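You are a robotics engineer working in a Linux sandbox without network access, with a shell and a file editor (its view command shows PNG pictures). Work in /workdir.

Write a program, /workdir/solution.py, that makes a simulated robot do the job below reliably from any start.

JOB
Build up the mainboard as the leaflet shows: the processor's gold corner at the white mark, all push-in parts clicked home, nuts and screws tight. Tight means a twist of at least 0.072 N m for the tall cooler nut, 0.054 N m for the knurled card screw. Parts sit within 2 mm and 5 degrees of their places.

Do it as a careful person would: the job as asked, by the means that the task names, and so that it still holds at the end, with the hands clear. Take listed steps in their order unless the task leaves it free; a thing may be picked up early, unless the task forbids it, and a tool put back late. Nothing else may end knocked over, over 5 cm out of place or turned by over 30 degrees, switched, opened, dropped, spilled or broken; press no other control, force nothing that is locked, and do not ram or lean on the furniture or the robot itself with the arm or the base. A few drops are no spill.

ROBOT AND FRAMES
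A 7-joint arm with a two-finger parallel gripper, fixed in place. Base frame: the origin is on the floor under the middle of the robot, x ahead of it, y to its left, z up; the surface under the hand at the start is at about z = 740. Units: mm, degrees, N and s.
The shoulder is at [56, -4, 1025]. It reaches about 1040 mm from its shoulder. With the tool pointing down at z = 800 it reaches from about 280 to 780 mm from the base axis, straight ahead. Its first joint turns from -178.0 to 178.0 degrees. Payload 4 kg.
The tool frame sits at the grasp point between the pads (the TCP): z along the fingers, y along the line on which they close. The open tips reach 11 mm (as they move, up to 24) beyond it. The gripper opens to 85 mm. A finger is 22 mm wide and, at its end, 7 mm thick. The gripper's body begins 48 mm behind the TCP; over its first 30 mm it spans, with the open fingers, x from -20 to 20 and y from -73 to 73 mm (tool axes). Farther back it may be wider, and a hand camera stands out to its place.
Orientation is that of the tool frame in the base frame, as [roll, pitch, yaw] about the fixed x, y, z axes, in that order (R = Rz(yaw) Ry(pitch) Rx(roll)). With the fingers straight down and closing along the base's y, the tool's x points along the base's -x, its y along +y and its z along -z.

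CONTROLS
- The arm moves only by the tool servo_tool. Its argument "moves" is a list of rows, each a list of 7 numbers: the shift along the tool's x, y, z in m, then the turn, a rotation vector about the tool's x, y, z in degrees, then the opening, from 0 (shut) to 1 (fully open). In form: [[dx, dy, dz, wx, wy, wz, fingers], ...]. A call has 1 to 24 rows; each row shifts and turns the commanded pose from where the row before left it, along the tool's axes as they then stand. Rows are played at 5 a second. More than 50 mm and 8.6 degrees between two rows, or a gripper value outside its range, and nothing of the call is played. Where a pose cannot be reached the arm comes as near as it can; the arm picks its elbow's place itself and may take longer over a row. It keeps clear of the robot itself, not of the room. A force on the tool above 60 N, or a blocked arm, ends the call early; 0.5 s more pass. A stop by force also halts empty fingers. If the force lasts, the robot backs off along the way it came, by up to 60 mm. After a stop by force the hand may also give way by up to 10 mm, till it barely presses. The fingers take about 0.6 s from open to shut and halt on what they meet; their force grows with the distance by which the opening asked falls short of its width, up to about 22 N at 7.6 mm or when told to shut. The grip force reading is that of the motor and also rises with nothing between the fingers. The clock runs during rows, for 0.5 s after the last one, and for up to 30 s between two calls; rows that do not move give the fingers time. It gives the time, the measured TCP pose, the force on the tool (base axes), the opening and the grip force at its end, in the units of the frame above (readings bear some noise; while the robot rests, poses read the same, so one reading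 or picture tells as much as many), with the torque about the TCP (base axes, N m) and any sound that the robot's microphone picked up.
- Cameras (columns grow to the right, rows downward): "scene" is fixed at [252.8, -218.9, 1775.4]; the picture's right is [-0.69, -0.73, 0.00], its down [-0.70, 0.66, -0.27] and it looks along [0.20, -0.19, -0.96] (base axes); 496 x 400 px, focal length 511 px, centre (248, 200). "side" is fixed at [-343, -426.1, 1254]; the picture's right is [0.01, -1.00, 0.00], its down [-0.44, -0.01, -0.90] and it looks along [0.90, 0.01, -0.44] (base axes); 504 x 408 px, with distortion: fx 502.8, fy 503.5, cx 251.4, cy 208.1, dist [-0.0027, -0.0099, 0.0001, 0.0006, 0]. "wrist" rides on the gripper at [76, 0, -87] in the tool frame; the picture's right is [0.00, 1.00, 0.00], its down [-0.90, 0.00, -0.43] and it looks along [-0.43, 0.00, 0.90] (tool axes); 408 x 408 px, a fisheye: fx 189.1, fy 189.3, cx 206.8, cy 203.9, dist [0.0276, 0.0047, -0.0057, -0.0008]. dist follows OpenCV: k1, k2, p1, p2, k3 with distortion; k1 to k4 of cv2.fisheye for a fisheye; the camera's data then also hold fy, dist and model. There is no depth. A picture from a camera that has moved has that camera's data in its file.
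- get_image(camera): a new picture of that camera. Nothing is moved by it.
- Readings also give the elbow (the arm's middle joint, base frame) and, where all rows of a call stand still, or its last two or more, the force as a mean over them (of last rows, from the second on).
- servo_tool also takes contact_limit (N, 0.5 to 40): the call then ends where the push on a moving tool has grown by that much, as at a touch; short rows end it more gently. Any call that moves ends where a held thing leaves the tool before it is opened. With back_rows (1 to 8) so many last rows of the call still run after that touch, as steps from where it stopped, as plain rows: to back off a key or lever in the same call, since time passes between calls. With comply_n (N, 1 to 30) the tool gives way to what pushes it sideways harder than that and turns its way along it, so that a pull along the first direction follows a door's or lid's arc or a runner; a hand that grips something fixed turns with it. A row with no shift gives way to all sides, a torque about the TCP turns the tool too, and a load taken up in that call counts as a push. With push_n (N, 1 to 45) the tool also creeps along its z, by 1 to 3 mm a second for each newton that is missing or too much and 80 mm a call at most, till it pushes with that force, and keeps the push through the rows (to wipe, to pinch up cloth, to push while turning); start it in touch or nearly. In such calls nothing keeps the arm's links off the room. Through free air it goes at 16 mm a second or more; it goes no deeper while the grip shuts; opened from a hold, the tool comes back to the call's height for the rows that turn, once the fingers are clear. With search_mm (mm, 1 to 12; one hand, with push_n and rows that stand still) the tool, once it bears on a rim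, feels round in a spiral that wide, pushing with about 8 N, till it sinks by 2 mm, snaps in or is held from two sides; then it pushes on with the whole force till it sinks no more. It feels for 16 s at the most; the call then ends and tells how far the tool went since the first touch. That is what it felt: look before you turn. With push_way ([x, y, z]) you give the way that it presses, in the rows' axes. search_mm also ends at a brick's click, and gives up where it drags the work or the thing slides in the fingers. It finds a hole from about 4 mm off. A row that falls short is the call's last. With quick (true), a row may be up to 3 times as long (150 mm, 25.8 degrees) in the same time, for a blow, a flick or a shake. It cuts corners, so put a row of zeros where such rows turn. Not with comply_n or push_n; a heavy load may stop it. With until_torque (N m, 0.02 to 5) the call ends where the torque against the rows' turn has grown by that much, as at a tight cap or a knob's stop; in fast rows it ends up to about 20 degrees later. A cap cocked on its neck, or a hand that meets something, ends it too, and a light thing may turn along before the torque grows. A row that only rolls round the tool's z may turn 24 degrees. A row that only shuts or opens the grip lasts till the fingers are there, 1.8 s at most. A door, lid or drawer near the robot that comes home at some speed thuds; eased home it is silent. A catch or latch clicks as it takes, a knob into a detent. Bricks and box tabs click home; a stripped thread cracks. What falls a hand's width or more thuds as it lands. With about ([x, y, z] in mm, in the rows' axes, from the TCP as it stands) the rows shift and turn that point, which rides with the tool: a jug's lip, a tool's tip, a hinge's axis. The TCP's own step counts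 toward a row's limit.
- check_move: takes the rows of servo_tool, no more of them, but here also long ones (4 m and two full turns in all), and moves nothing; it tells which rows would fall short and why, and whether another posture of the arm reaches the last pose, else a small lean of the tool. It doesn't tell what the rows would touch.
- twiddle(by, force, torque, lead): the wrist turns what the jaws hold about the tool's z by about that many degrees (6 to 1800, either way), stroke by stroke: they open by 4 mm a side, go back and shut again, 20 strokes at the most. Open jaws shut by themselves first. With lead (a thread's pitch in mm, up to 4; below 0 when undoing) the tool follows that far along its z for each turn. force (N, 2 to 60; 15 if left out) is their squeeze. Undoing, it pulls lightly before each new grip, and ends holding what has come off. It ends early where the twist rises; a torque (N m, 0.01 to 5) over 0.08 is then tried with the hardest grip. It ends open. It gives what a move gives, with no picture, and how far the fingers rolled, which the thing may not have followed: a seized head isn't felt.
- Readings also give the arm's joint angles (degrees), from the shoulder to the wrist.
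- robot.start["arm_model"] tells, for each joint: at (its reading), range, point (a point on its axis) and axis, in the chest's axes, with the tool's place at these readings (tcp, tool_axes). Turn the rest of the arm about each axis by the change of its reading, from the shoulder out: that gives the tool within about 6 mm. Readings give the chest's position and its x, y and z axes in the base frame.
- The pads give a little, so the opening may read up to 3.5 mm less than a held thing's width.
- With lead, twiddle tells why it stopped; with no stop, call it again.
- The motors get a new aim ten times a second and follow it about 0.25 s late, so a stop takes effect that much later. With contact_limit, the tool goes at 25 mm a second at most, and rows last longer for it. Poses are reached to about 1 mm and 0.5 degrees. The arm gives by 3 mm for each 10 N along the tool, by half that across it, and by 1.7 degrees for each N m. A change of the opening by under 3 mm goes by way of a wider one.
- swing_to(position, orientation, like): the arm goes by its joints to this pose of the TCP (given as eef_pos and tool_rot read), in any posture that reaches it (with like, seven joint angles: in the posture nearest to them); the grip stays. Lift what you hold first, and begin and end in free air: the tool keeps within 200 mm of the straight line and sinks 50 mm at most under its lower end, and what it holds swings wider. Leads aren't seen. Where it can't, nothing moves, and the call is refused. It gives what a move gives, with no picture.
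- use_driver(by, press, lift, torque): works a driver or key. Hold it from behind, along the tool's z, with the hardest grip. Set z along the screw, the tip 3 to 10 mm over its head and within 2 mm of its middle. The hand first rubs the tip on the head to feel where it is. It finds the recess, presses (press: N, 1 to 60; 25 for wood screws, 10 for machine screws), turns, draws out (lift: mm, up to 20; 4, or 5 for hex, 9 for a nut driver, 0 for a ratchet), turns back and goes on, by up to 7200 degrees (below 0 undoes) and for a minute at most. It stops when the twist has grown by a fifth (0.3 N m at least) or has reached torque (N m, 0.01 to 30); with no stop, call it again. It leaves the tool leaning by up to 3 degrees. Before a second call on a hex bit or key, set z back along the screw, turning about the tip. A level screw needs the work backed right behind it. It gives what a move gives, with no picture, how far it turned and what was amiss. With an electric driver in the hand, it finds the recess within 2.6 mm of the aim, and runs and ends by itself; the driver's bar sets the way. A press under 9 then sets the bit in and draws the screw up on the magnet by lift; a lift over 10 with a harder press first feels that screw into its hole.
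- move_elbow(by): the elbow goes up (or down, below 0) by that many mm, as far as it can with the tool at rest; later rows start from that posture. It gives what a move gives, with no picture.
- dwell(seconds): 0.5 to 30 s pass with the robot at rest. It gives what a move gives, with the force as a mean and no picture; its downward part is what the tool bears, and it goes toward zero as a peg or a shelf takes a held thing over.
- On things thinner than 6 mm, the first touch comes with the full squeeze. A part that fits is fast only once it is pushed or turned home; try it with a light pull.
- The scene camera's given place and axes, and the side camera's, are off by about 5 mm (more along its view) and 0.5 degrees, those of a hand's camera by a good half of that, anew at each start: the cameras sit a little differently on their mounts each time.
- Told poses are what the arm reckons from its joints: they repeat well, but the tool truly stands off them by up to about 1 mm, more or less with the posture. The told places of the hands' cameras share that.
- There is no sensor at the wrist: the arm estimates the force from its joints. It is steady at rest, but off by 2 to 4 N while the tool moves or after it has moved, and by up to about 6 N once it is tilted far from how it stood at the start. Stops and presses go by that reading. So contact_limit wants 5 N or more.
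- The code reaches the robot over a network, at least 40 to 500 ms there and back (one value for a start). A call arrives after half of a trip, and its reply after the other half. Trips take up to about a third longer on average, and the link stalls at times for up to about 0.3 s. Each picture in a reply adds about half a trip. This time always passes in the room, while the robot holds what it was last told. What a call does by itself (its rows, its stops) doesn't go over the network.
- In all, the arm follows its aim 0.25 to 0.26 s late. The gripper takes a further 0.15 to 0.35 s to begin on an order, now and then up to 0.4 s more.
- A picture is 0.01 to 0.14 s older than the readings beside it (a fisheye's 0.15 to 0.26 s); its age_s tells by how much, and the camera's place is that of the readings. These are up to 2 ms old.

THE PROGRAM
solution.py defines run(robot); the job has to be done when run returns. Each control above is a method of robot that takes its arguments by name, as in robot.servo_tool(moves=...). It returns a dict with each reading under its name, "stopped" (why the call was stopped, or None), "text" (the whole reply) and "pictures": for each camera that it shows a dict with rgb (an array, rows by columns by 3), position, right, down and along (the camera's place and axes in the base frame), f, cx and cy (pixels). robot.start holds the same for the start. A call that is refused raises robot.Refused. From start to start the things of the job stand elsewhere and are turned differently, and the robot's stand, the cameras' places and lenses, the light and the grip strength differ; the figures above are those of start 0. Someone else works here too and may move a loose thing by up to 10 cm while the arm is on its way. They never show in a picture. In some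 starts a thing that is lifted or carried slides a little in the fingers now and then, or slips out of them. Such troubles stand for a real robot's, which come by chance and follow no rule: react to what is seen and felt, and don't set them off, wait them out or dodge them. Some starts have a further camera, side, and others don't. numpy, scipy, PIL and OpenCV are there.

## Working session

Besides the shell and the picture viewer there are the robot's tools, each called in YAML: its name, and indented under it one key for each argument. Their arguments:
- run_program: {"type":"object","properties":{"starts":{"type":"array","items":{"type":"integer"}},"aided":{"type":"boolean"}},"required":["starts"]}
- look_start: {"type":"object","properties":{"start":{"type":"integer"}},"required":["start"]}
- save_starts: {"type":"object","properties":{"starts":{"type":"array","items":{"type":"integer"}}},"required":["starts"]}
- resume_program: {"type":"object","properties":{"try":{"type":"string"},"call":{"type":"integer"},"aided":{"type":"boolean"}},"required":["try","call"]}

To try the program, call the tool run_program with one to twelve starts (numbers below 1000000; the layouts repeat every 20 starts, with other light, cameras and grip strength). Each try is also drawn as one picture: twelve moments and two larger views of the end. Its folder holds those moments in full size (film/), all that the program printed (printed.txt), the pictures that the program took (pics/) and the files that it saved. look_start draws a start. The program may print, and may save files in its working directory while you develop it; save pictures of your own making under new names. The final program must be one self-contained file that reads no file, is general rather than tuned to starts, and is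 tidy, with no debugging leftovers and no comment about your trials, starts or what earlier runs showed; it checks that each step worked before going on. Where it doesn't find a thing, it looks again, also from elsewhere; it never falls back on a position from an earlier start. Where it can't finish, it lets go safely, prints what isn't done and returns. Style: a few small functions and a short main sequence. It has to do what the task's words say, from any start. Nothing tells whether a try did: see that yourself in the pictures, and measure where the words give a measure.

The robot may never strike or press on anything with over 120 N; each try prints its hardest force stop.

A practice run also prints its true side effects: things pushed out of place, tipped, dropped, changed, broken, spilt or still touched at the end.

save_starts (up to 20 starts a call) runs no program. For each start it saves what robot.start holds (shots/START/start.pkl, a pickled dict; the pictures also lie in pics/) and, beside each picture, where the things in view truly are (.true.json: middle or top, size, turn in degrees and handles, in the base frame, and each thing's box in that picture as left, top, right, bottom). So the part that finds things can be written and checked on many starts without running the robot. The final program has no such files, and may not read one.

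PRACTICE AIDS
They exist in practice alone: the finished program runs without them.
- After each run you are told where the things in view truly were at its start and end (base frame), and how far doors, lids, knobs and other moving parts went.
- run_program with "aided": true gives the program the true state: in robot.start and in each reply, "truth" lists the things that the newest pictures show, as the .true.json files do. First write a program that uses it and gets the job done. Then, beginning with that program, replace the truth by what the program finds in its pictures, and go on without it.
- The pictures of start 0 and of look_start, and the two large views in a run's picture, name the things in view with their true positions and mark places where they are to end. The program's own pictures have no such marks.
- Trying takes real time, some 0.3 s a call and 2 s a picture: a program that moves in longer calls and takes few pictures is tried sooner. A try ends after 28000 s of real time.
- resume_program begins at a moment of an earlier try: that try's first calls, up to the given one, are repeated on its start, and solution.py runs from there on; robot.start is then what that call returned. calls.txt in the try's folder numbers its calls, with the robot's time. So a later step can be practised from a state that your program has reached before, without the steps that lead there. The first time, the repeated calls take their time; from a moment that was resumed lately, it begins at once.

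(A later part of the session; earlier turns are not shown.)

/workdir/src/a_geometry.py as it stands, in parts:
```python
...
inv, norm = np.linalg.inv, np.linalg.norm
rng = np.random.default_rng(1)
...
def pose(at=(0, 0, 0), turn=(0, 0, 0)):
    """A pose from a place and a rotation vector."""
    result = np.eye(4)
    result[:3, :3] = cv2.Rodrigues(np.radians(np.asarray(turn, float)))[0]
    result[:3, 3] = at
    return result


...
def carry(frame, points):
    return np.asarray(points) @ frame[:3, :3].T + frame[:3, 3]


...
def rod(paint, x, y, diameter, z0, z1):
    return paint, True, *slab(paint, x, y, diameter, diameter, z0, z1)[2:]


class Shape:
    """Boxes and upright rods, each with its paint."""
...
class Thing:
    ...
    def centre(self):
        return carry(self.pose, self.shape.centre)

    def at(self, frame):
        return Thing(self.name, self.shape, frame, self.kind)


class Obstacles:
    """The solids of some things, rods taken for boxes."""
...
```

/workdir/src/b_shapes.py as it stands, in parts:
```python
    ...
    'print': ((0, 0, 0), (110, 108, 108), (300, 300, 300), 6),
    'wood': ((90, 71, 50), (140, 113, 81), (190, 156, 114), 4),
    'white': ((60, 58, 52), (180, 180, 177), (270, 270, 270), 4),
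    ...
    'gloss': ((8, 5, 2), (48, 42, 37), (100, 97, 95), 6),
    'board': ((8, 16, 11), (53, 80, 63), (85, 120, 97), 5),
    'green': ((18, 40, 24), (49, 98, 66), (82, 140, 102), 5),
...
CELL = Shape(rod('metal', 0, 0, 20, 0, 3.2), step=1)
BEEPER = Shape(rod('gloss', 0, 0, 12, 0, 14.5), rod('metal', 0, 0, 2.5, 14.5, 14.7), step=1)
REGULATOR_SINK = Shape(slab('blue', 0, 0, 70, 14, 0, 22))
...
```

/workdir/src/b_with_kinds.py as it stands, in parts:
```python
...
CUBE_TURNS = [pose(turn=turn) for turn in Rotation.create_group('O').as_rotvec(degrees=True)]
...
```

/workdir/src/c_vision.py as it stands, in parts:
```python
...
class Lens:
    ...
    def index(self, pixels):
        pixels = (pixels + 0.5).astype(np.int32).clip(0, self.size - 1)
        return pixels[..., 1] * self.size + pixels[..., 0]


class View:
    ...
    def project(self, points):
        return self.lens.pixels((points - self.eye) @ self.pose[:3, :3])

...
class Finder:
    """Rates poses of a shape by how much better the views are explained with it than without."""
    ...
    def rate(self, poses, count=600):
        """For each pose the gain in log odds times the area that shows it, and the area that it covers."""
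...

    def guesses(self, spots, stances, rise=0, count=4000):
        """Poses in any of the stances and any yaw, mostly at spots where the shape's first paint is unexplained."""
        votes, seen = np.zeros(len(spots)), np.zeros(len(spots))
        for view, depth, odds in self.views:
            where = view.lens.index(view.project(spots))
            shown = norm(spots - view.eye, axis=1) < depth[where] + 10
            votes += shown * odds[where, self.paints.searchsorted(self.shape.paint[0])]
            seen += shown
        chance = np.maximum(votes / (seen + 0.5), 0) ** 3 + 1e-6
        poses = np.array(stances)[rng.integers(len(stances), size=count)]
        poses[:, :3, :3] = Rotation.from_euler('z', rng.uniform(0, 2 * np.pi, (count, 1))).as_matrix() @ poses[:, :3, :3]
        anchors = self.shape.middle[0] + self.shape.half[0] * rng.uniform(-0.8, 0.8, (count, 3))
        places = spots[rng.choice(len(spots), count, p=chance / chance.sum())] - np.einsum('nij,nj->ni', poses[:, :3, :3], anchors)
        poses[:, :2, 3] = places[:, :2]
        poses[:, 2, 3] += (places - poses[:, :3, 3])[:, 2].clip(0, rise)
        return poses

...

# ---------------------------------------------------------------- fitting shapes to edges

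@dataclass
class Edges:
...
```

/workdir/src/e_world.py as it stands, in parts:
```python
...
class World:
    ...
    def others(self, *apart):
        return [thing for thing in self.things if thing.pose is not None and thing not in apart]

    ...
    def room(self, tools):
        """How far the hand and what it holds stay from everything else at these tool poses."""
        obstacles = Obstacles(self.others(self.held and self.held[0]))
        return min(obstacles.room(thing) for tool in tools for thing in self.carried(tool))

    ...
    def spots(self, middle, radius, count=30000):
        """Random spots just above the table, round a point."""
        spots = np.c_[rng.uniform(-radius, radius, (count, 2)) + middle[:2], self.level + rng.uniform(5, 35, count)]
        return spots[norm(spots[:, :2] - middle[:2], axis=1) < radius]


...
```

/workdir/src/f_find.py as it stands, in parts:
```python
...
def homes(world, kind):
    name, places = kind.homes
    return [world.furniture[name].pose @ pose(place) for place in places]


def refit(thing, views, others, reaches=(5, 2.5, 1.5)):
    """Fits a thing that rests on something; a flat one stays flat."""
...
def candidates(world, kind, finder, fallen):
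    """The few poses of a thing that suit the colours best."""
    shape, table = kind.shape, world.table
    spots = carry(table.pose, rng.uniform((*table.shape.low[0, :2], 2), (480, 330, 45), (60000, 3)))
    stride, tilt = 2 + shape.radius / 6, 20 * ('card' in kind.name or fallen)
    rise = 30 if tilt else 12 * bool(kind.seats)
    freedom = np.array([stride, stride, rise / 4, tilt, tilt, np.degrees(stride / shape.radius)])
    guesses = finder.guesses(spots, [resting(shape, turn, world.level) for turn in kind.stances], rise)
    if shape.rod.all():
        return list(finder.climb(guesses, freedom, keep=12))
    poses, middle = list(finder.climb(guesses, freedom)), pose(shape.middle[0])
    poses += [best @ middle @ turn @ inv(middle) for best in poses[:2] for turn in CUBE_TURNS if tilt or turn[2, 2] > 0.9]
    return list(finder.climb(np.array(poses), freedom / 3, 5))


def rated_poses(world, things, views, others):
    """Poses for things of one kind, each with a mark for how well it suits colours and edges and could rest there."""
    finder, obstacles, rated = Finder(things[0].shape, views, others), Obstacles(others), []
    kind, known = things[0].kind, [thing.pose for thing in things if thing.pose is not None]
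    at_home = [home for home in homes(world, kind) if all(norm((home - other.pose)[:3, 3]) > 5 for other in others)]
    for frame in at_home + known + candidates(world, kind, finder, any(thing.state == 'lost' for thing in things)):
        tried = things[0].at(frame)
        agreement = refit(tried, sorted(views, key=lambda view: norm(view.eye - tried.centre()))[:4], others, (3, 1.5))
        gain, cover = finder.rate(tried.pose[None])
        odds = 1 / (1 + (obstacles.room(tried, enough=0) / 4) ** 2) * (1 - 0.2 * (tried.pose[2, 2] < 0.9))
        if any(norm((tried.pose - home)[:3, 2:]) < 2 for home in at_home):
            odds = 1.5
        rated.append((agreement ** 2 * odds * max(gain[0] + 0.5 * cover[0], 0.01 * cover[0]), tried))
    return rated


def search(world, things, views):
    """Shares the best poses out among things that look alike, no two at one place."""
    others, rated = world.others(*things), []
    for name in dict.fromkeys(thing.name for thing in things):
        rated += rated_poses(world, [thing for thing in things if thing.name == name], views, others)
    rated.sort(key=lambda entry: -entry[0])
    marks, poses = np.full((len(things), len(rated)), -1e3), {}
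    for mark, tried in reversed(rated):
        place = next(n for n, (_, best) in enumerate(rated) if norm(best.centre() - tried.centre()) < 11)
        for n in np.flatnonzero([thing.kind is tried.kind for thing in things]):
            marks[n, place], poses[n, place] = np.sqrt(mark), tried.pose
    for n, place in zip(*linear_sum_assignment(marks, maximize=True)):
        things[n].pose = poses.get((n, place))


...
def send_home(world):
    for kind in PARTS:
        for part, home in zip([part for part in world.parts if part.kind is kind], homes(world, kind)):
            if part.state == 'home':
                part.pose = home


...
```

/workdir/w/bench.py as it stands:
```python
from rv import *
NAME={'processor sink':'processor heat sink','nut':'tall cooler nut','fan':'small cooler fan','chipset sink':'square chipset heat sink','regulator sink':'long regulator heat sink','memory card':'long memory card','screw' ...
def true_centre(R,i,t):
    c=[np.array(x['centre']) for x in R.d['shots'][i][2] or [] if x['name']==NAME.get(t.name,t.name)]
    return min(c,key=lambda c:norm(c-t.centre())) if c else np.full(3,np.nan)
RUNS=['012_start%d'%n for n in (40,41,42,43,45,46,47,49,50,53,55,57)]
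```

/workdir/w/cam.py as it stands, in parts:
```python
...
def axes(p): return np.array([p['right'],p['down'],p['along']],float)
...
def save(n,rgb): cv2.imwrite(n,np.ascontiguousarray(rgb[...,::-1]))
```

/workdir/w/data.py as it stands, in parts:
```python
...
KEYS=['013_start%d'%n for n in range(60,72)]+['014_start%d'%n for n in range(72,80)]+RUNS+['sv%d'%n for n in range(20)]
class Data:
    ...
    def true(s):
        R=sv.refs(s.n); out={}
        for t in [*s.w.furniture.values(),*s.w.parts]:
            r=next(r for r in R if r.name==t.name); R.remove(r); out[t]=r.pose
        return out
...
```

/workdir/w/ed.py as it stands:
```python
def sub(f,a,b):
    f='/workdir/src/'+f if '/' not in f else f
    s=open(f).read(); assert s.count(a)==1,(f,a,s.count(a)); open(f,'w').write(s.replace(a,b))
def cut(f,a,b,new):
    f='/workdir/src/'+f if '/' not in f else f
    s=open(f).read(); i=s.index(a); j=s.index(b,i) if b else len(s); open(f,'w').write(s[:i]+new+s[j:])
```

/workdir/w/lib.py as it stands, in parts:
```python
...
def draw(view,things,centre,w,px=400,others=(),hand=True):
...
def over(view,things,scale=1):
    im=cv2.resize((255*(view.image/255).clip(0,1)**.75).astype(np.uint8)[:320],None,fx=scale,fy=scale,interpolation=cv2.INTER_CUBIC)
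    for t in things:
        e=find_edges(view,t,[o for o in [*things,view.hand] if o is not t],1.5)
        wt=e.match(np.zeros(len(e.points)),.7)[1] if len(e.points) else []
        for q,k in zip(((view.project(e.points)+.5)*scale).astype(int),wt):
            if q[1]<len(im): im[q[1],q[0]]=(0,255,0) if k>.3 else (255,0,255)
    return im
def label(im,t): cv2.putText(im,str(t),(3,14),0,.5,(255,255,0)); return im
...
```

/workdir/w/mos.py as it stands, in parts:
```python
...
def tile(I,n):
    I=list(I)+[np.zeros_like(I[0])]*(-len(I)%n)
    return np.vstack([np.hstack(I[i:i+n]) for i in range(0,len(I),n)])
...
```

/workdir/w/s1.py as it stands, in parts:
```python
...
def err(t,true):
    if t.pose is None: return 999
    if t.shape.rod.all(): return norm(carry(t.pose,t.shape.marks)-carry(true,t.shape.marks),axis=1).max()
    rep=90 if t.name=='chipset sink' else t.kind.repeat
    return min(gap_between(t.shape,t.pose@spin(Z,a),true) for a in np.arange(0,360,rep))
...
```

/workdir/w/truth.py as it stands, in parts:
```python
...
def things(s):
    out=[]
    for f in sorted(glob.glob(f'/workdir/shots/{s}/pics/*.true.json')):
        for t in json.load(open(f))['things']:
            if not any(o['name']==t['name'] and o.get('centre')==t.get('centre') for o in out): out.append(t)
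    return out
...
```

```bash
cd /workdir/w; cat rv.py sv.py; grep -h "cpu" ../runs/012_start45/log.txt | tail -30; ls ../runs/012_start45 ../runs/013_start60
```

```text
from lib import *
def tcp_of(r):
    T=pose(r['eef_pos']); T[:3,:3]=Rotation.from_euler('xyz',r['tool_rot'],degrees=True).as_matrix(); return T
class Rec:
    def __init__(s,run):
        s.dir=glob.glob(f'/workdir/runs/*{run}')[-1]; s.d=load(s.dir+'/rec.pkl'); s.E=s.d['events']
        class F: start=s.d['start']
        s.w=w=World(F); w.mount,w.gain=s.d['mount'],s.d['gain']; lo,hi=s.d['table']; w.table.shape=Shape(('wood',False,lo[0],hi[0]),step=20); s.V={}
    def view(s,i):
        if i not in s.V:
            p,r,_=s.d['shots'][i]; p=dict(p,rgb=cv2.imdecode(p['rgb'],1))
            s.V[i]=View(p,Thing('hand',hand(round(r['grip_width'])),tcp_of(r)),s.w.lens,s.w.mount,s.w.gain)
        return s.V[i]
    def at(s,e):
        w=s.w
        for t,(n,p,st) in zip(w.things,e['things']): t.pose,t.state=p,st
        w.level=w.board.pose[2,3]
        c=[t for t in w.things if t.name==e['name'] and t.pose is not None]; t=min(c,key=lambda t:norm((t.pose-e['pose'])[:3,3])); t.pose=e['pose']
        return w,t,[s.view(i) for i in e['shots']]
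    def pick(s,tag=None,name=None): return [e for e in s.E if tag in(None,e['tag']) and (name is None or e['name']==name)]
    def show(s,e,px=300,size=None,dots=True):
        w,t,V=s.at(e)
        return [label(draw(v,[t]*dots,t.centre(),size or 2.2*t.shape.radius+25,px,w.others(t)),f"{e['tag']} {i}") for v,i in zip(V,e['shots'])]
from lib import *
import os
RUN={n:glob.glob(f'/workdir/runs/0[01][09]_start{ {0:20,6:26}.get(n,n)}/survey.pkl')[0] for n in range(20)}
def tcp_of(r):
    T=pose(r['eef_pos']); T[:3,:3]=Rotation.from_euler('xyz',r['tool_rot'],degrees=True).as_matrix(); return T
def loadsv(n):
    shots,bp=load(RUN[n]); w=World(Fake(n)); w.gain=guess_gain(shots[0][0]['rgb']); w.board.pose=bp
    return w,[View(p,Thing('hand',hand(round(r['grip_width'])),tcp_of(r)),w.lens,w.mount,w.gain) for p,r in shots]
def calsv(n):
    w,V=loadsv(n); w.mount,w.board.pose=load('/workdir/w/cal20.pkl')[n]; w.level=w.board.pose[2,3]; measure_table(w,V[:11])
    w.gain=white_balance(V[3:11],[w.board,w.table])
    for v in V: v.correct(w.mount,w.gain)
    return w,V
def topdown(w,V,x0=-520,x1=520,y0=-280,y1=330,s=.75,z=0):
    u,v=np.meshgrid(np.arange(x0,x1,1/s),np.arange(y1,y0,-1/s)); Xp=carry(w.board.pose,np.dstack([u,v,0*u+z]))
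    A=0;W=1e-30
    for view in V:
        px=view.project(Xp); dep=view.render([])[0][view.lens.index(px)]>1000; d=Xp-view.eye; c=abs(d[...,2])/norm(d,axis=2)
        wt=dep*c**60; A=A+sample(view.image,px)*wt[...,None]; W=W+wt
    return (255*(A/W[...,None]/255).clip(0,1)**.8).astype(np.uint8)
NAMES={'long memory card':'memory card','processor heat sink':'processor sink','small cooler fan':'fan','long regulator heat sink':'regulator sink','square chipset heat sink':'chipset sink','tall cooler nut':'nut','knurled card screw':'screw'}
KIND={k.name:k for k in FURNITURE+PARTS}
def refs(n): return [Thing(k.name,k.shape,p,k) for a,p,q in load('/workdir/w/ref.pkl')[n] for k in [KIND[NAMES.get(a,a)]]]
stock; cpu 33
PLAN processor [299.8 -35.   23.2] up [0.0, -0.0, 1.0] -> seat cost 0.0+0.8+2.9 w30.0 z [0.0, -0.0, -1.0] out 0 [] cpu 0
PLAN beeper [  -0.9 -165.4    7.4] up [0.0, -0.0, 1.0] -> seat cost 0.6+0.3+12.6 w12.0 z [-0.14, -0.16, -0.98] out 0 ['graphics card'] cpu 5
PLAN graphics card [-79.6 -14.8  27.8] up [0.06, -1.0, 0.0] -> [ 325.6 -212.1    7.7] cost 0.0+0.3+2.4 w64.5 z [-0.01, 0.06, -1.0] out 0 [] cpu 2
PLAN beeper [  -0.9 -165.4    7.4] up [0.0, -0.0, 1.0] -> seat cost 0.6+0.3+0.6 w12.0 z [-0.14, -0.16, -0.98] out 0 [] cpu 1
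PLAN memory card [304.3  44.2  22.9] up [0.0, -0.0, 1.0] -> seat cost 0.0+0.3+0.3 w3.6 z [0.0, -0.0, -1.0] out 0 [] cpu 0
PLAN memory card [301.1  76.1  22.6] up [0.0, -0.0, 1.0] -> seat cost 0.0+0.3+3.5 w3.6 z [0.0, -0.0, -1.0] out 0 [] cpu 0
PLAN memory card [297.4 108.3  22.4] up [0.0, -0.0, 1.0] -> seat cost 0.0+0.3+3.5 w3.6 z [0.0, -0.0, -1.0] out 0 [] cpu 0
PLAN processor sink [-244.6 -105.1   17.2] up [-0.0, 0.01, 1.0] -> seat cost 0.0+0.3+0.3 w52.0 z [0.0, -0.01, -1.0] out 0 [] cpu 0
PLAN nut [ 120.6 -187.7   19. ] up [-0.0, -0.0, 1.0] -> seat cost 0.0+0.6+0.3 w15.7 z [-0.0, -0.0, -1.0] out 0 [] cpu 1
PLAN nut [  75.7 -179.5   19. ] up [0.0, -0.0, 1.0] -> seat cost 0.0+0.7+0.3 w15.7 z [0.0, -0.0, -1.0] out 0 [] cpu 0
PLAN fan [-359.1  -94.     7.6] up [0.0, -0.0, 1.0] -> seat cost 0.0+0.4+0.4 w49.4 z [0.0, -0.0, -1.0] out 0 [] cpu 0
cpu 49.977475754
../runs/012_start45:
calls.txt
film
film.png
log.txt
pics
printed.txt
rec.pkl
solution.py

../runs/013_start60:
calls.txt
film
film.png
log.txt
pics
printed.txt
rec.pkl
solution.py
```

```bash
cd /workdir/w; export OMP_NUM_THREADS=1 OPENBLAS_NUM_THREADS=1; cat > v1.py <<'E'
from data import *
ims=[]
for k,name in [(0,'graphics card'),(6,'graphics card'),(10,'graphics card'),(12,'graphics card'),(8,'network card'),(17,'network card'),(19,'network card'),(9,'beeper')]:
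    D=Data(KEYS[k]); T=D.true(); w=D.w
    i,p=next((i,p) for i,p in enumerate(w.parts) if p.name==name)
    for t in T: t.pose=T[t]
    for j in D.tags['close',i]:
        ims.append(label(draw(D.V[j],[p],p.centre(),max(p.shape.radius*2.6,90),330,others=w.others(p)),f'{k} {name}'))
save('t.png',tile(ims,4))
E
time python3 v1.py
```

```text
real	0m7.221s
user	0m7.026s
sys	0m0.195s
```

View /workdir/w/t.png

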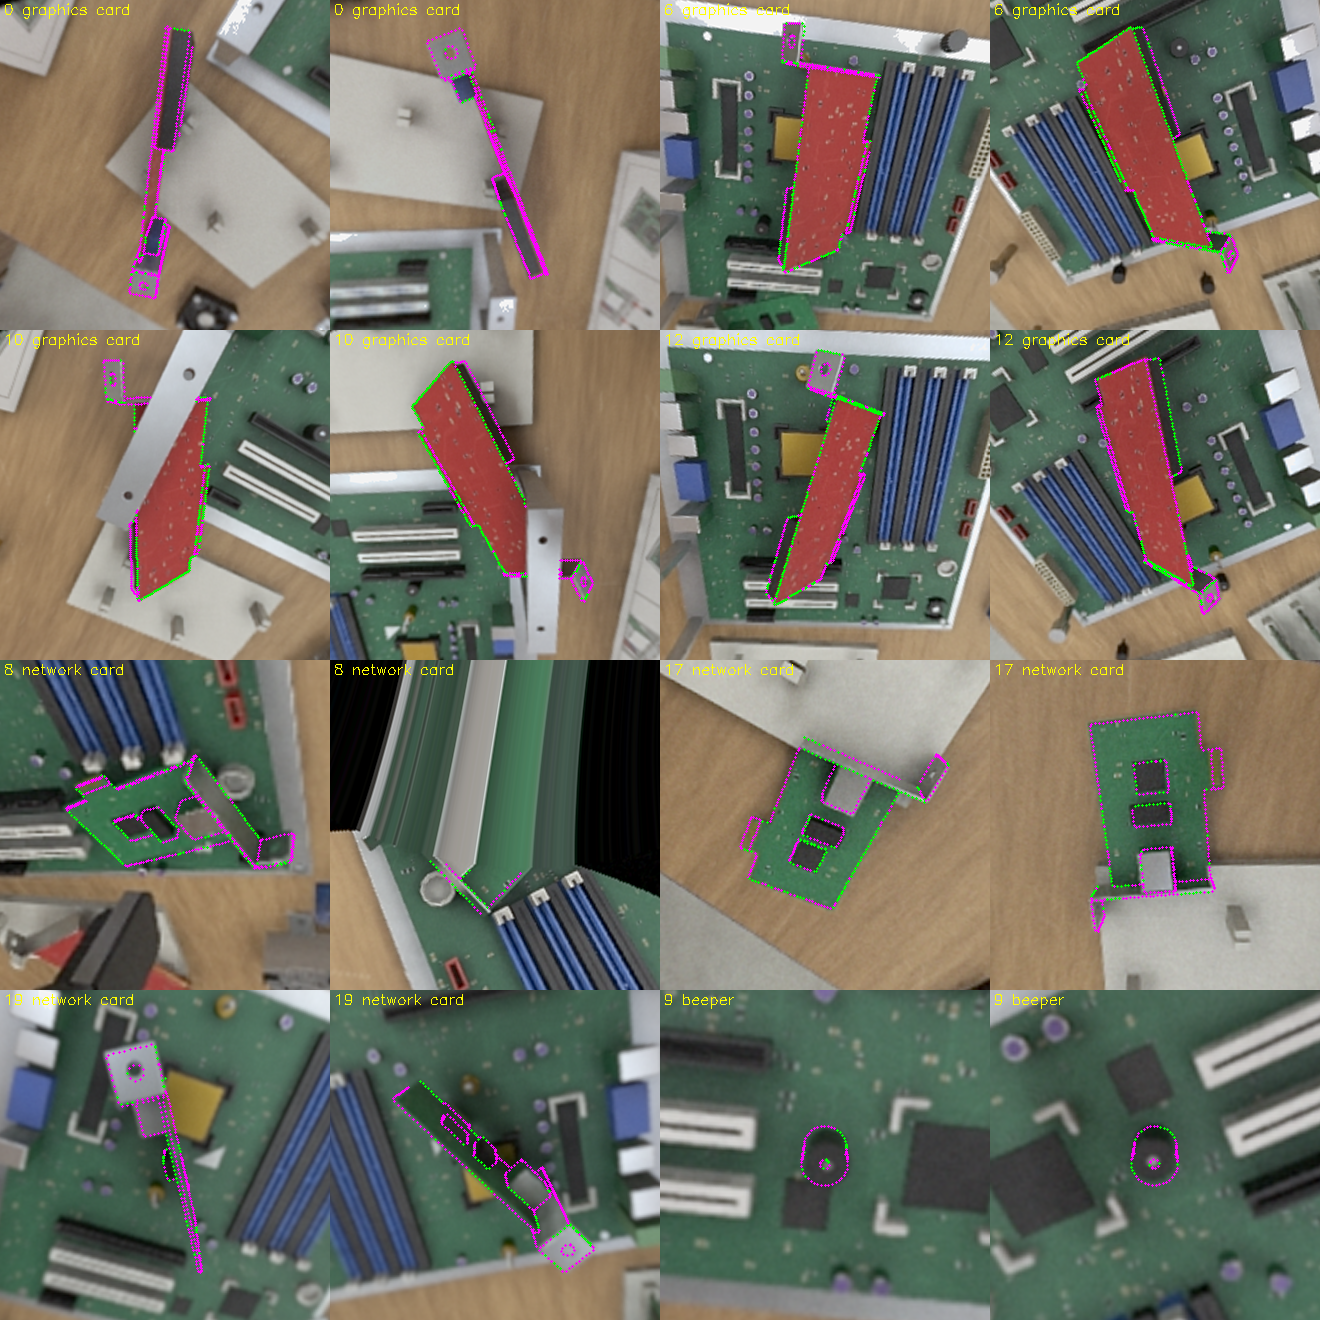

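```bash
cd /workdir/w; export OMP_NUM_THREADS=1 OPENBLAS_NUM_THREADS=1; cp -r ../src ../src_ctx6; python3 - <<'E'
from ed import *
cut('c_vision.py','    def guesses(','\n\n# ---------------------------------------------------------------- fitting','''    def guesses(self, spots, stances, rise=0, count=6000):
        """Poses in any of the stances and any yaw, mostly at spots where the shape's first paint is unexplained."""
        votes, seen = np.zeros(len(spots)), np.zeros(len(spots))
        for view, depth, odds in self.views:
            where = view.lens.index(view.project(spots))
            shown = norm(spots - view.eye, axis=1) < depth[where] + 10
            votes += shown * odds[where, self.paints.searchsorted(self.shape.paint[0])]
            seen += shown
        chance = np.clip(votes / (seen + 0.5), 0, 1) ** 2 + 1e-6
        cells = np.unique(spots[:, :2] // (2 * self.shape.radius) @ (1000, 1), return_inverse=True)[1]
        chance /= np.bincount(cells, chance)[cells] + 0.02 * np.bincount(cells)[cells]
        poses = np.array(stances)[rng.integers(len(stances), size=count)]
        poses[:, :3, :3] = Rotation.from_euler('z', rng.uniform(0, 2 * np.pi, (count, 1))).as_matrix() @ poses[:, :3, :3]
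        anchors = self.shape.middle[0] + self.shape.half[0] * rng.uniform(-0.8, 0.8, (count, 3))
        places = spots[rng.choice(len(spots), count, p=chance / chance.sum())] - np.einsum('nij,nj->ni', poses[:, :3, :3], anchors)
        poses[:, :2, 3] = places[:, :2]
        poses[:, 2, 3] += (places - poses[:, :3, 3])[:, 2].clip(0, rise)
        return poses

    def distinct(self, poses, gains, count):
        """The best poses, leaving out those that are much like a better one or lie where many better ones do."""
        marks = (poses[:, :3, :3] @ self.shape.marks.T + poses[:, :3, 3:]).reshape(len(poses), -1)
        centres, crowd = (poses[:, :3, :3] @ self.shape.centre + poses[:, :3, 3])[:, :2], np.zeros(len(poses))
        left, kept = np.argsort(-gains), []
        while len(left) and len(kept) < count:
            kept.append(left[0])
            crowd[left] += norm(centres[left] - centres[left[0]], axis=1) < self.shape.radius + 3
            alike = abs(marks[left] - marks[left[0]]).max(1) < 3 + self.shape.radius / 6
            left = left[~alike & (crowd[left] < count * self.shape.radius / 150)]
        return poses[kept]

    def shaken(self, poses, freedom, count=24):
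        """For each pose itself and some random variants; one that is free to tilt also moves along its own axes."""
        moves = rng.normal(size=(len(poses), count, 2, 3)) * freedom.reshape(2, 3) * (rng.random((len(poses), count, 2, 3)) < 0.4)
        moves[:, 0] = 0
        if freedom[3]:
            moves[:, ::2] = moves[:, ::2] @ poses[:, None, :3, :3].transpose(0, 1, 3, 2)
        pivots = self.shape.middle[0] + self.shape.half[0] * rng.integers(-1, 2, (len(poses), count, 3))
        tried = np.repeat(poses[:, None], count, 1)
        turns = Rotation.from_rotvec(moves[:, :, 1].reshape(-1, 3), degrees=True).as_matrix().reshape(-1, count, 3, 3)
        tried[..., :3, :3] = turns @ tried[..., :3, :3]
        tried[..., :3, 3] += moves[:, :, 0] + np.einsum('nkij,nkj->nki', (poses[:, None] - tried)[..., :3, :3], pivots)
        return tried

    def climb(self, poses, freedom, rounds=10, keep=4):
        """Keeps the best of many poses and improves each by ever smaller random moves; the best come first."""
        poses = self.distinct(poses, self.rate(poses, 100)[0], 60)
        for share in np.linspace(0, 1, rounds):
            tried = self.shaken(poses, np.array(freedom) * 0.12 ** share)
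            gains = self.rate(tried.reshape(-1, 4, 4), int(100 + 500 * share ** 2))[0].reshape(len(poses), -1)
            poses = self.distinct(tried[np.arange(len(poses)), gains.argmax(1)], gains.max(1), round(60 * (keep / 60) ** share))
        return poses
''')
cut('f_find.py','    if shape.rod.all():\n        return list(finder','\n\ndef rated_poses','''    if shape.rod.all():
        return list(finder.climb(guesses, freedom, keep=14))
    poses, middle = list(finder.climb(guesses, freedom, 30 if tilt else 10)), pose(shape.middle[0])
    poses += [best @ middle @ turn @ inv(middle) for best in poses[:2] for turn in CUBE_TURNS if tilt or turn[2, 2] > 0.9]
    return list(finder.climb(np.array(poses), freedom / 2, 20 if tilt else 5))
''')
E
cat > s3.py <<'E'
from s1 import *
CASES=[(k,'graphics card') for k in (0,6,10,12,3,15)]+[(k,'network card') for k in (8,17,19,6,9,3)]
def go(case):
    k,name=case; D=Data(KEYS[k]); w=D.w; T=D.true(); out=[]
    for t in [*w.furniture.values(),*[p for p in w.parts if p.name=='graphics card']]: t.pose=T[t]
    send_home(w)
    i,p=next((i,p) for i,p in enumerate(w.parts) if p.name==name)
    for VV in (D.V[:11],D.V[:11]+[D.V[k] for k in D.tags['close',i]]):
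        others=w.others(p); F=Finder(p.shape,VV,others); g=F.rate(T[p][None])[0][0]; out.append(f'| T g{g:.0f}:')
        for seed in range(2):
            p.pose=None; t0=time.time(); r=sorted(rated_poses(w,[p],VV,others),key=lambda e:-e[0]); dt=time.time()-t0
            b=r[0][1]; out.append(f'm{r[0][0]:.0f} g{F.rate(b.pose[None])[0][0]:.0f} e{err(b,T[p]):.0f}/{min(err(x[1],T[p]) for x in r):.0f},')
    return f'{k} {name[:3]} '+' '.join(out)+f' {dt:.1f}s'
with Pool(2,maxtasksperchild=1) as p:
    for r in p.imap(go,CASES): print(r,flush=True)
E
time python3 s3.py
```

```text
0 gra | T g9257: m711 g10042 e2/2, m538 g10179 e3/3, | T g7969: m223 g8538 e7/7, m612 g9033 e2/2, 2.8s
6 gra | T g35276: m699 g35056 e4/4, m176 g33927 e36/36, | T g35403: m67 g35772 e105/17, m52 g35128 e108/42, 2.9s
10 gra | T g32454: m891 g32701 e5/5, m781 g32729 e6/6, | T g31617: m175 g32770 e6/6, m20 g34163 e115/43, 2.2s
12 gra | T g27367: m1569 g27367 e2/2, m1564 g27363 e2/2, | T g27462: m57 g26886 e111/23, m45 g27749 e109/19, 3.1s
3 gra | T g25609: m560 g25660 e11/11, m297 g26962 e10/10, | T g38614: m2025 g38931 e4/4, m3029 g38462 e1/1, 2.3s
15 gra | T g34712: m6929 g34574 e1/1, m6960 g34582 e1/1, | T g38980: m4670 g39151 e1/1, m6882 g39130 e1/1, 2.8s
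8 net | T g6525: m80 g6643 e79/79, m98 g6687 e79/79, | T g6029: m13 g6331 e82/82, m66 g5996 e78/78, 3.3s
17 net | T g13920: m2222 g14132 e2/2, m75 g13942 e87/79, | T g17382: m65 g18090 e87/82, m51 g18104 e86/79, 2.6s
19 net | T g1649: m0 g1611 e333/285, m0 g1596 e334/295, | T g1646: m0 g1654 e331/267, m0 g1638 e317/273, 2.9s
6 net | T g13715: m1775 g13689 e1/1, m1797 g13699 e1/1, | T g15840: m38 g16252 e84/78, m100 g16086 e85/78, 2.6s
9 net | T g11391: m473 g12834 e86/11, m1225 g12010 e1/1, | T g14791: m1169 g15208 e3/3, m1632 g15027 e1/1, 2.5s
3 net | T g11734: m75 g12410 e86/75, m27 g12460 e82/82, | T g14330: m9 g15364 e79/79, m166 g14343 e80/80, 2.7s
real	1m28.107s
user	2m34.395s
sys	0m13.064s
```

```bash
cd /workdir/w; export OMP_NUM_THREADS=1 OPENBLAS_NUM_THREADS=1; python3 - <<'E'
from ed import *
cut('f_find.py','    if shape.rod.all():\n        return list(finder','\n\ndef search','''    if shape.rod.all():
        return list(finder.climb(guesses, freedom, keep=14))
    poses, middle = list(finder.climb(guesses, freedom, 20 if tilt else 10)), pose(shape.middle[0])
    flips = [turn for turn in CUBE_TURNS if (tilt or turn[2, 2] > 0.9) and np.allclose(abs(turn[:3, :3]) @ shape.half[0], shape.half[0], 0.3)]
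    for best, flip in itertools.product(poses[:1 + bool(tilt)], flips):
        poses += list(finder.climb((best @ middle @ flip @ inv(middle))[None], freedom / 3, keep=1))
    return poses


def rated_poses(world, things, views, others):
    """Poses for things of one kind, each with a mark for how well it suits colours and edges and could rest there."""
    finder, obstacles = Finder(things[0].shape, views, others), Obstacles(others)
    kind, known = things[0].kind, [thing.pose for thing in things if thing.pose is not None]
    at_home = [home for home in homes(world, kind) if all(norm((home - other.pose)[:3, 3]) > 5 for other in others)]

    def rate(frame):
        tried = things[0].at(frame)
        match = refit(tried, sorted(views, key=lambda view: norm(view.eye - tried.centre()))[:4], others, (5, 3, 1.5)[kind.shape.radius < 30:])
        gain, cover = finder.rate(tried.pose[None])
        odds = 1 / (1 + (obstacles.room(tried, enough=0) / 6) ** 2) * (1 - 0.2 * (tried.pose[2, 2] < 0.9))
        if any(norm((tried.pose - home)[:3, 2:]) < 2 for home in at_home):
            odds = 1.5
        tried.match = match
        return match ** 2 * odds * max(gain[0] + 0.5 * cover[0], 0.01 * cover[0]), tried

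    rated = [rate(frame) for frame in at_home + known + candidates(world, kind, finder, any(thing.state == 'lost' for thing in things))]
    for rank in (3, 2, 1, 0, 0) * 4 * (kind.depth == 10 and 'card' in kind.name):
        rated.sort(key=lambda entry: -entry[0])
        rated.append(rate(finder.shaken(rated[rank][1].pose[None], np.array([4, 4, 4, 8, 8, 5]))[0, 1 + len(rated) % 2]))
    return rated
''')
sub('/workdir/w/s3.py',"m{r[0][0]:.0f} g{","m{r[0][0]:.0f} q{b.match:.2f} o{Obstacles(others).room(b,enough=0):.0f} g{")
E
time python3 s3.py
```

```text
multiprocessing.pool.RemoteTraceback: 
"""
Traceback (most recent call last):
  File "/workdir/w/s3.py", line 11, in go
    p.pose=None; t0=time.time(); r=sorted(rated_poses(w,[p],VV,others),key=lambda e:-e[0]); dt=time.time()-t0
                                          ~~~~~~~~~~~^^^^^^^^^^^^^^^^^
  File "/workdir/src/f_find.py", line 59, in rated_poses
    rated = [rate(frame) for frame in at_home + known + candidates(world, kind, finder, any(thing.state == 'lost' for thing in things))]
             ~~~~^^^^^^^
  File "/workdir/src/f_find.py", line 51, in rate
    match = refit(tried, sorted(views, key=lambda view: norm(view.eye - tried.centre()))[:4], others, (5, 3, 1.5)[kind.shape.radius < 30:])
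                                                                                                      ~~~~~~~~~~~^^^^^^^^^^^^^^^^^^^^^^^^^
TypeError: slice indices must be integers or None or have an __index__ method
"""

The above exception was the direct cause of the following exception:

Traceback (most recent call last):
  File "/workdir/w/s3.py", line 15, in <module>
    for r in p.imap(go,CASES): print(r,flush=True)
             ~~~~~~^^^^^^^^^^
TypeError: slice indices must be integers or None or have an __index__ method

real	0m5.390s
user	0m8.404s
sys	0m1.455s
```

```bash
cd /workdir/w; export OMP_NUM_THREADS=1 OPENBLAS_NUM_THREADS=1; python3 - <<'E'
from ed import *
sub('f_find.py',"(5, 3, 1.5)[kind.shape.radius < 30:]","(5, 3, 1.5)[int(kind.shape.radius < 30):]")
E
time python3 s3.py
```

```text
0 gra | T g9257: m1008 q0.31 o-2 g10175 e2/2, m998 q0.31 o-2 g10181 e2/2, | T g7969: m809 q0.31 o-3 g9006 e2/2, m803 q0.31 o-3 g9001 e2/2, 3.9s
6 gra | T g35276: m2490 q0.38 o-5 g34808 e1/1, m444 q0.23 o-9 g32026 e51/25, | T g35403: m2000 q0.35 o-6 g35114 e1/1, m2003 q0.35 o-6 g35105 e1/1, 4.9s
10 gra | T g32454: m2051 q0.38 o-6 g32498 e1/1, m2047 q0.38 o-6 g32474 e0/0, | T g31617: m239 q0.15 o-3 g12055 e111/18, m347 q0.21 o-9 g30007 e14/14, 3.5s
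12 gra | T g27367: m2150 q0.35 o-4 g27423 e2/2, m2129 q0.35 o-4 g27428 e2/2, | T g27462: m1810 q0.33 o-4 g27121 e1/1, m1762 q0.33 o-4 g27146 e1/1, 4.5s
3 gra | T g25609: m1648 q0.31 o-3 g25233 e1/1, m1629 q0.31 o-3 g25294 e1/1, | T g38614: m3764 q0.37 o-3 g38273 e1/1, m3770 q0.37 o-3 g38306 e1/1, 4.3s
15 gra | T g34712: m7092 q0.48 o-1 g34586 e1/1, m7107 q0.48 o-1 g34566 e1/1, | T g38980: m9044 q0.51 o-1 g39317 e2/2, m9051 q0.51 o-1 g39347 e2/2, 4.9s
8 net | T g6525: m1627 q0.48 o-1 g6737 e2/2, m1627 q0.48 o-1 g6767 e2/2, | T g6029: m1133 q0.42 o-1 g6177 e2/2, m1118 q0.42 o-1 g6204 e2/2, 4.1s
17 net | T g13920: m2241 q0.42 o-1 g14134 e2/2, m2252 q0.42 o-0 g14124 e2/2, | T g17382: m2280 q0.42 o-3 g17591 e2/2, m2309 q0.43 o-3 g17583 e3/2, 3.8s
19 net | T g1649: m110 q0.21 o-2 g1732 e1/1, m111 q0.21 o-2 g1744 e1/1, | T g1646: m8 q0.06 o0 g906 e313/246, m4 q0.06 o-2 g-266 e310/239, 3.7s
6 net | T g13715: m1809 q0.38 o0 g13784 e2/1, m1808 q0.38 o0 g13790 e2/2, | T g15840: m2237 q0.39 o0 g15888 e1/1, m2234 q0.39 o0 g15924 e1/1, 4.1s
9 net | T g11391: m1272 q0.33 o-0 g12042 e1/1, m1277 q0.33 o-0 g12049 e2/1, | T g14791: m1738 q0.35 o-0 g15021 e1/1, m1731 q0.35 o-0 g14985 e1/1, 4.1s
3 net | T g11734: m900 q0.33 o-3 g11273 e3/3, m931 q0.33 o-3 g11294 e3/1, | T g14330: m1289 q0.34 o-3 g14210 e2/2, m1384 q0.35 o-2 g14224 e2/2, 4.2s
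real	2m6.595s
user	3m46.048s
sys	0m12.882s
```

```bash
cd /workdir/w; cat dev_data.py; export OMP_NUM_THREADS=1 OPENBLAS_NUM_THREADS=1; cat > v2.py <<'E'
from data import *
ims=[]
for k in (19,0):
    D=Data(KEYS[k]); 
    for j in [1,2]+[v[0] for k,v in D.tags.items() if k[0]=='board']:
        ims.append(label(over(D.V[j],[],1),f'{k} {j}'))
save('t.png',tile(ims,3))
E
python3 v2.py
```

```text
TAGS=[]
def tagged(tag,f):
    n=len(SPY.shots)
    try: f()
    except (Trouble,SPY.Refused) as e: log('failed',tag,e); SPY.world.arm.settle()
    TAGS.append((tag,list(range(n,len(SPY.shots)))))
def collect(robot):
    w=World(robot); views=[find_board(w),*survey(w)]; calibrate(w,views[1:]); measure_table(w,views)
    w.gain=white_balance(views,[w.board,w.table])
    for v in views: v.correct(w.mount,w.gain)
    for t in w.furniture.values(): search(w,[t],views)
    n=layout(w); R=list(REFS[n])
    for t in [*w.furniture.values(),*w.parts]:
        r=next(r for r in R if r[0]==t.name); R.remove(r); t.pose=pose(r[1],r[2])
    for turn,xs in((-90,(-60,60)),(90,(60,-60))):
        for x in xs: tagged(('board',x,turn),lambda:w.look(carry(w.board.pose,(x,-turn*.6,10)),yaw_of(w.board.pose)+90+turn,150,-20))
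    loose=sorted([p for p in w.parts if p.state=='loose'],key=lambda p:w.bearing(p.centre()))
    for p in loose: tagged(('close',w.parts.index(p)),lambda:w.look_closely(p))
    def hover(p):
        bed_down(w,p); picks=Planner(w,p).picks()
        if picks:
            w.arm.opening=picks[0].opening; w.travel(w.arm.within_reach(pose(30*Z-picks[0].way)@picks[0].tool)); w.snap()
    for p in sorted([p for p in w.parts if p is not w.parts[5] and p is not w.parts[6]],key=lambda p:-w.bearing(p.centre())): tagged(('hover',w.parts.index(p)),lambda:hover(p))
    EVENTS.append(dict(tag='data',layout=n,tags=TAGS))
def run(robot):
    global SPY
    SPY=Spy(robot)
    try: collect(SPY)
    except Exception: print(traceback.format_exc()[-600:])
    dump()
```

View /workdir/w/t.png

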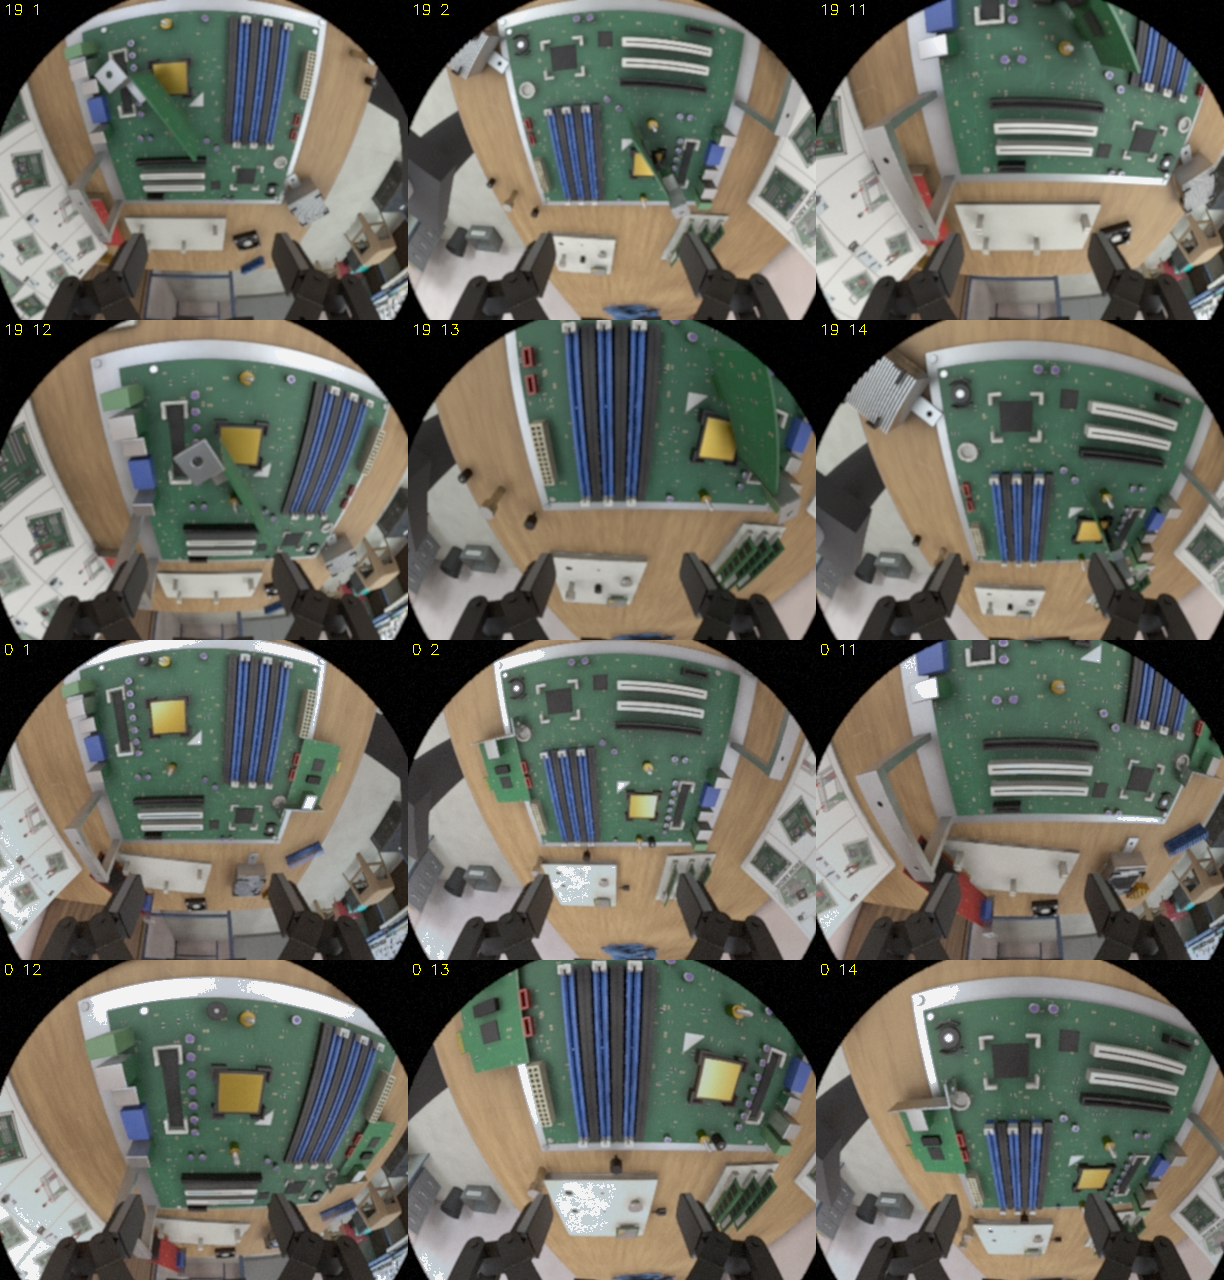

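```bash
cd /workdir/w; export OMP_NUM_THREADS=1 OPENBLAS_NUM_THREADS=1; python3 - <<'E'
from ed import *
sub('f_find.py',"itertools.product(poses[:1 + bool(tilt)], flips)","itertools.product(poses[:4 if tilt else 1], flips)")
sub('b_shapes.py',"'board': ((8, 16, 11), (53, 80, 63), (85, 120, 97), 5)","'board': ((8, 16, 11), (53, 80, 63), (85, 120, 97), 4)")
sub('b_shapes.py',"'wood': ((90, 71, 50),","'wood': ((70, 55, 39),")
sub('b_shapes.py',"BEEPER = Shape(rod('gloss', 0, 0, 12, 0, 14.5), rod('metal', 0, 0, 2.5, 14.5, 14.7), step=1)","BEEPER = Shape(rod('gloss', 0, 0, 12, 0, 14.4), rod('black', 0, 0, 12, 14.4, 14.5), rod('metal', 0, 0, 2.5, 14.5, 14.7), step=1)")
E
cat > s4.py <<'E'
from s1 import *
def go(key):
    D=Data(key); w=D.w; T=D.true(); out=[]; rods=[p for p in w.parts if p.name in('nut','screw','beeper')]
    for t in T:
        if t not in rods: t.pose=T[t]
    VV=D.V[:15]
    if len(sys.argv)>3: VV=VV+[D.V[k] for i,p in enumerate(w.parts) if p in rods for k in D.tags['close',i]]
    others=w.others(*rods); t0=time.time(); R=[]
    for name in ('nut','screw','beeper'): R+=rated_poses(w,[p for p in rods if p.name==name],VV,others)
    R.sort(key=lambda e:-e[0]); dt=time.time()-t0
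    def show(m,t):
        g,c=Finder(t.shape,VV,others).rate(t.pose[None]); return f'{m:.0f}(q{t.match:.2f} {g[0]/c[0]:.1f})'
    for p in rods:
        near=[(m,t) for m,t in R if norm(t.centre()-p.at(T[p]).centre())<11]
        right=[(m,t) for m,t in near if t.name==p.name and err(t,T[p])<3.5]; wrong=[(m,t) for m,t in near if (m,t) not in right]
        out.append(p.name[:3]+' '+(show(*right[0]) if right else 'MISS')+(f'<{wrong[0][1].name[:3]}{wrong[0][0]:.0f}e{err(wrong[0][1],T[p]):.0f}' if wrong and (not right or wrong[0][0]>.7*right[0][0]) else ''))
    false=[(m,t) for m,t in R if all(norm(t.centre()-p.at(T[p]).centre())>=11 for p in rods)]
    m,t=false[0]
    return key[-2:]+' '+' '.join(out)+f' || {t.name[:3]} {show(m,t)} {carry(inv(w.board.pose),t.centre()).round().astype(int)} {dt:.0f}s'
with Pool(2,maxtasksperchild=1) as p:
    for r in p.imap(go,KEYS[int(sys.argv[1]):int(sys.argv[2])]): print(r,flush=True)
E
time python3 s4.py 0 20
```

```text
60 bee 66(q0.40 1.9) nut 102(q0.50 0.4) nut 163(q0.52 0.8) scr MISS<scr170e6 scr 148(q0.54 2.1) || bee 8(q0.36 1.5) [ -36 -137   18] 9s
61 bee MISS<bee112e11 nut 241(q0.66 0.7) nut 189(q0.60 0.7) scr 324(q0.79 2.3) scr 321(q0.71 1.4) || bee 47(q0.60 1.4) [-190  -40   16] 9s
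62 bee MISS nut 202(q0.63 0.6) nut 187(q0.60 0.6) scr 137(q0.50 2.0) scr 189(q0.57 2.0)<bee156e7 || scr 12(q0.19 1.3) [303 135  20] 9s
63 bee MISS nut MISS nut MISS scr MISS<scr26e5 scr 123(q0.47 1.0) || nut 9(q0.08 2.5) [-401   11   11] 7s
64 bee MISS<scr60e16 nut 103(q0.47 0.6) nut 166(q0.59 0.5) scr 257(q0.69 1.8) scr 210(q0.55 1.3) || nut 28(q0.53 0.6) [-213 -102   16] 9s
65 bee 70(q0.38 1.5)<scr65e16 nut 139(q0.49 0.7) nut 74(q0.44 0.3) scr MISS<bee57e17 scr 168(q0.59 1.7) || scr 17(q0.26 1.3) [ -74 -203    8] 10s
66 bee 65(q0.45 1.2) nut 268(q0.67 0.8) nut 155(q0.60 0.4) scr 262(q0.70 1.9) scr 450(q0.83 2.4) || bee 26(q0.49 1.4) [-159   87    4] 9s
67 bee MISS<scr44e17 nut MISS<nut114e6 nut 32(q0.37 -0.2) scr MISS<bee160e6 scr 107(q0.49 1.4)<bee78e7 || nut 31(q0.24 0.7) [ 160 -128   28] 9s
68 bee 124(q0.56 1.5)<bee94e14 nut 148(q0.59 0.4) nut 172(q0.57 0.6) scr MISS<bee202e9 scr 101(q0.72 1.6)<bee148e8 || nut 35(q0.34 0.2) [ 131 -141   31] 9s
69 bee MISS nut MISS<nut52e10 nut 114(q0.52 0.5) scr 32(q0.51 1.2)<bee112e7 scr 30(q0.58 0.9)<bee75e17 || bee 7(q0.26 1.8) [-78 145  21] 8s
70 bee 53(q0.43 1.1) nut 243(q0.64 0.7) nut 213(q0.63 0.6) scr MISS<bee236e16 scr 40(q0.61 1.1)<bee114e7 || nut 14(q0.21 0.2) [176 -82  31] 10s
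71 bee MISS<bee44e10 nut 158(q0.54 0.3) nut 184(q0.61 0.6) scr 480(q0.83 2.3) scr 342(q0.70 1.6) || scr 13(q0.39 1.0) [-230  -78   16] 9s
72 bee MISS<bee153e10 nut 324(q0.58 1.6) nut 244(q0.61 1.1) scr MISS<scr220e25 scr 260(q0.67 1.3) || scr 6(q0.23 0.6) [-224  144   23] 10s
73 bee 180(q0.59 1.8) nut 189(q0.64 0.4) nut 164(q0.61 0.5) scr 288(q0.68 1.3) scr 53(q0.65 1.2)<bee143e7 || scr 7(q0.38 1.7) [-227  -81   13] 10s
74 bee 127(q0.60 1.5) nut 141(q0.56 0.5) nut 44(q0.44 -0.1) scr MISS<scr368e4 scr 52(q0.63 1.3)<bee139e7 || bee 19(q0.40 1.8) [-257 -122   18] 9s
75 bee MISS<bee88e11 nut 185(q0.64 0.5) nut 35(q0.51 -0.3) scr MISS<scr366e4 scr 243(q0.63 1.4) || bee 37(q0.37 1.6) [-164 -100   26] 9s
76 bee 158(q0.62 1.6)<scr133e16 nut 235(q0.63 0.8) nut 174(q0.57 0.8) scr 376(q0.78 2.2) scr 273(q0.68 1.3) || scr 11(q0.32 1.1) [-226 -124   14] 10s
77 bee MISS<scr130e16 nut 223(q0.61 0.8) nut 226(q0.59 0.9) scr 463(q0.77 2.5) scr 356(q0.70 1.6) || nut 11(q0.20 0.2) [ 190 -184   27] 10s
78 bee 82(q0.55 1.8) nut 233(q0.61 0.8) nut 131(q0.56 0.5) scr 229(q0.68 1.9) scr 65(q0.62 1.5)<bee113e7 || nut 8(q0.43 0.8) [-189 -154    6] 10s
79 bee 37(q0.33 1.0)<scr41e15 nut 164(q0.53 0.7) nut 0(q0.43 -0.5) scr 102(q0.43 1.6)<bee109e7 scr 75(q0.41 0.7)<scr68e20 || bee 9(q0.23 1.7) [-101  218   12] 10s
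real	1m47.369s
user	3m7.586s
sys	0m21.177s
```

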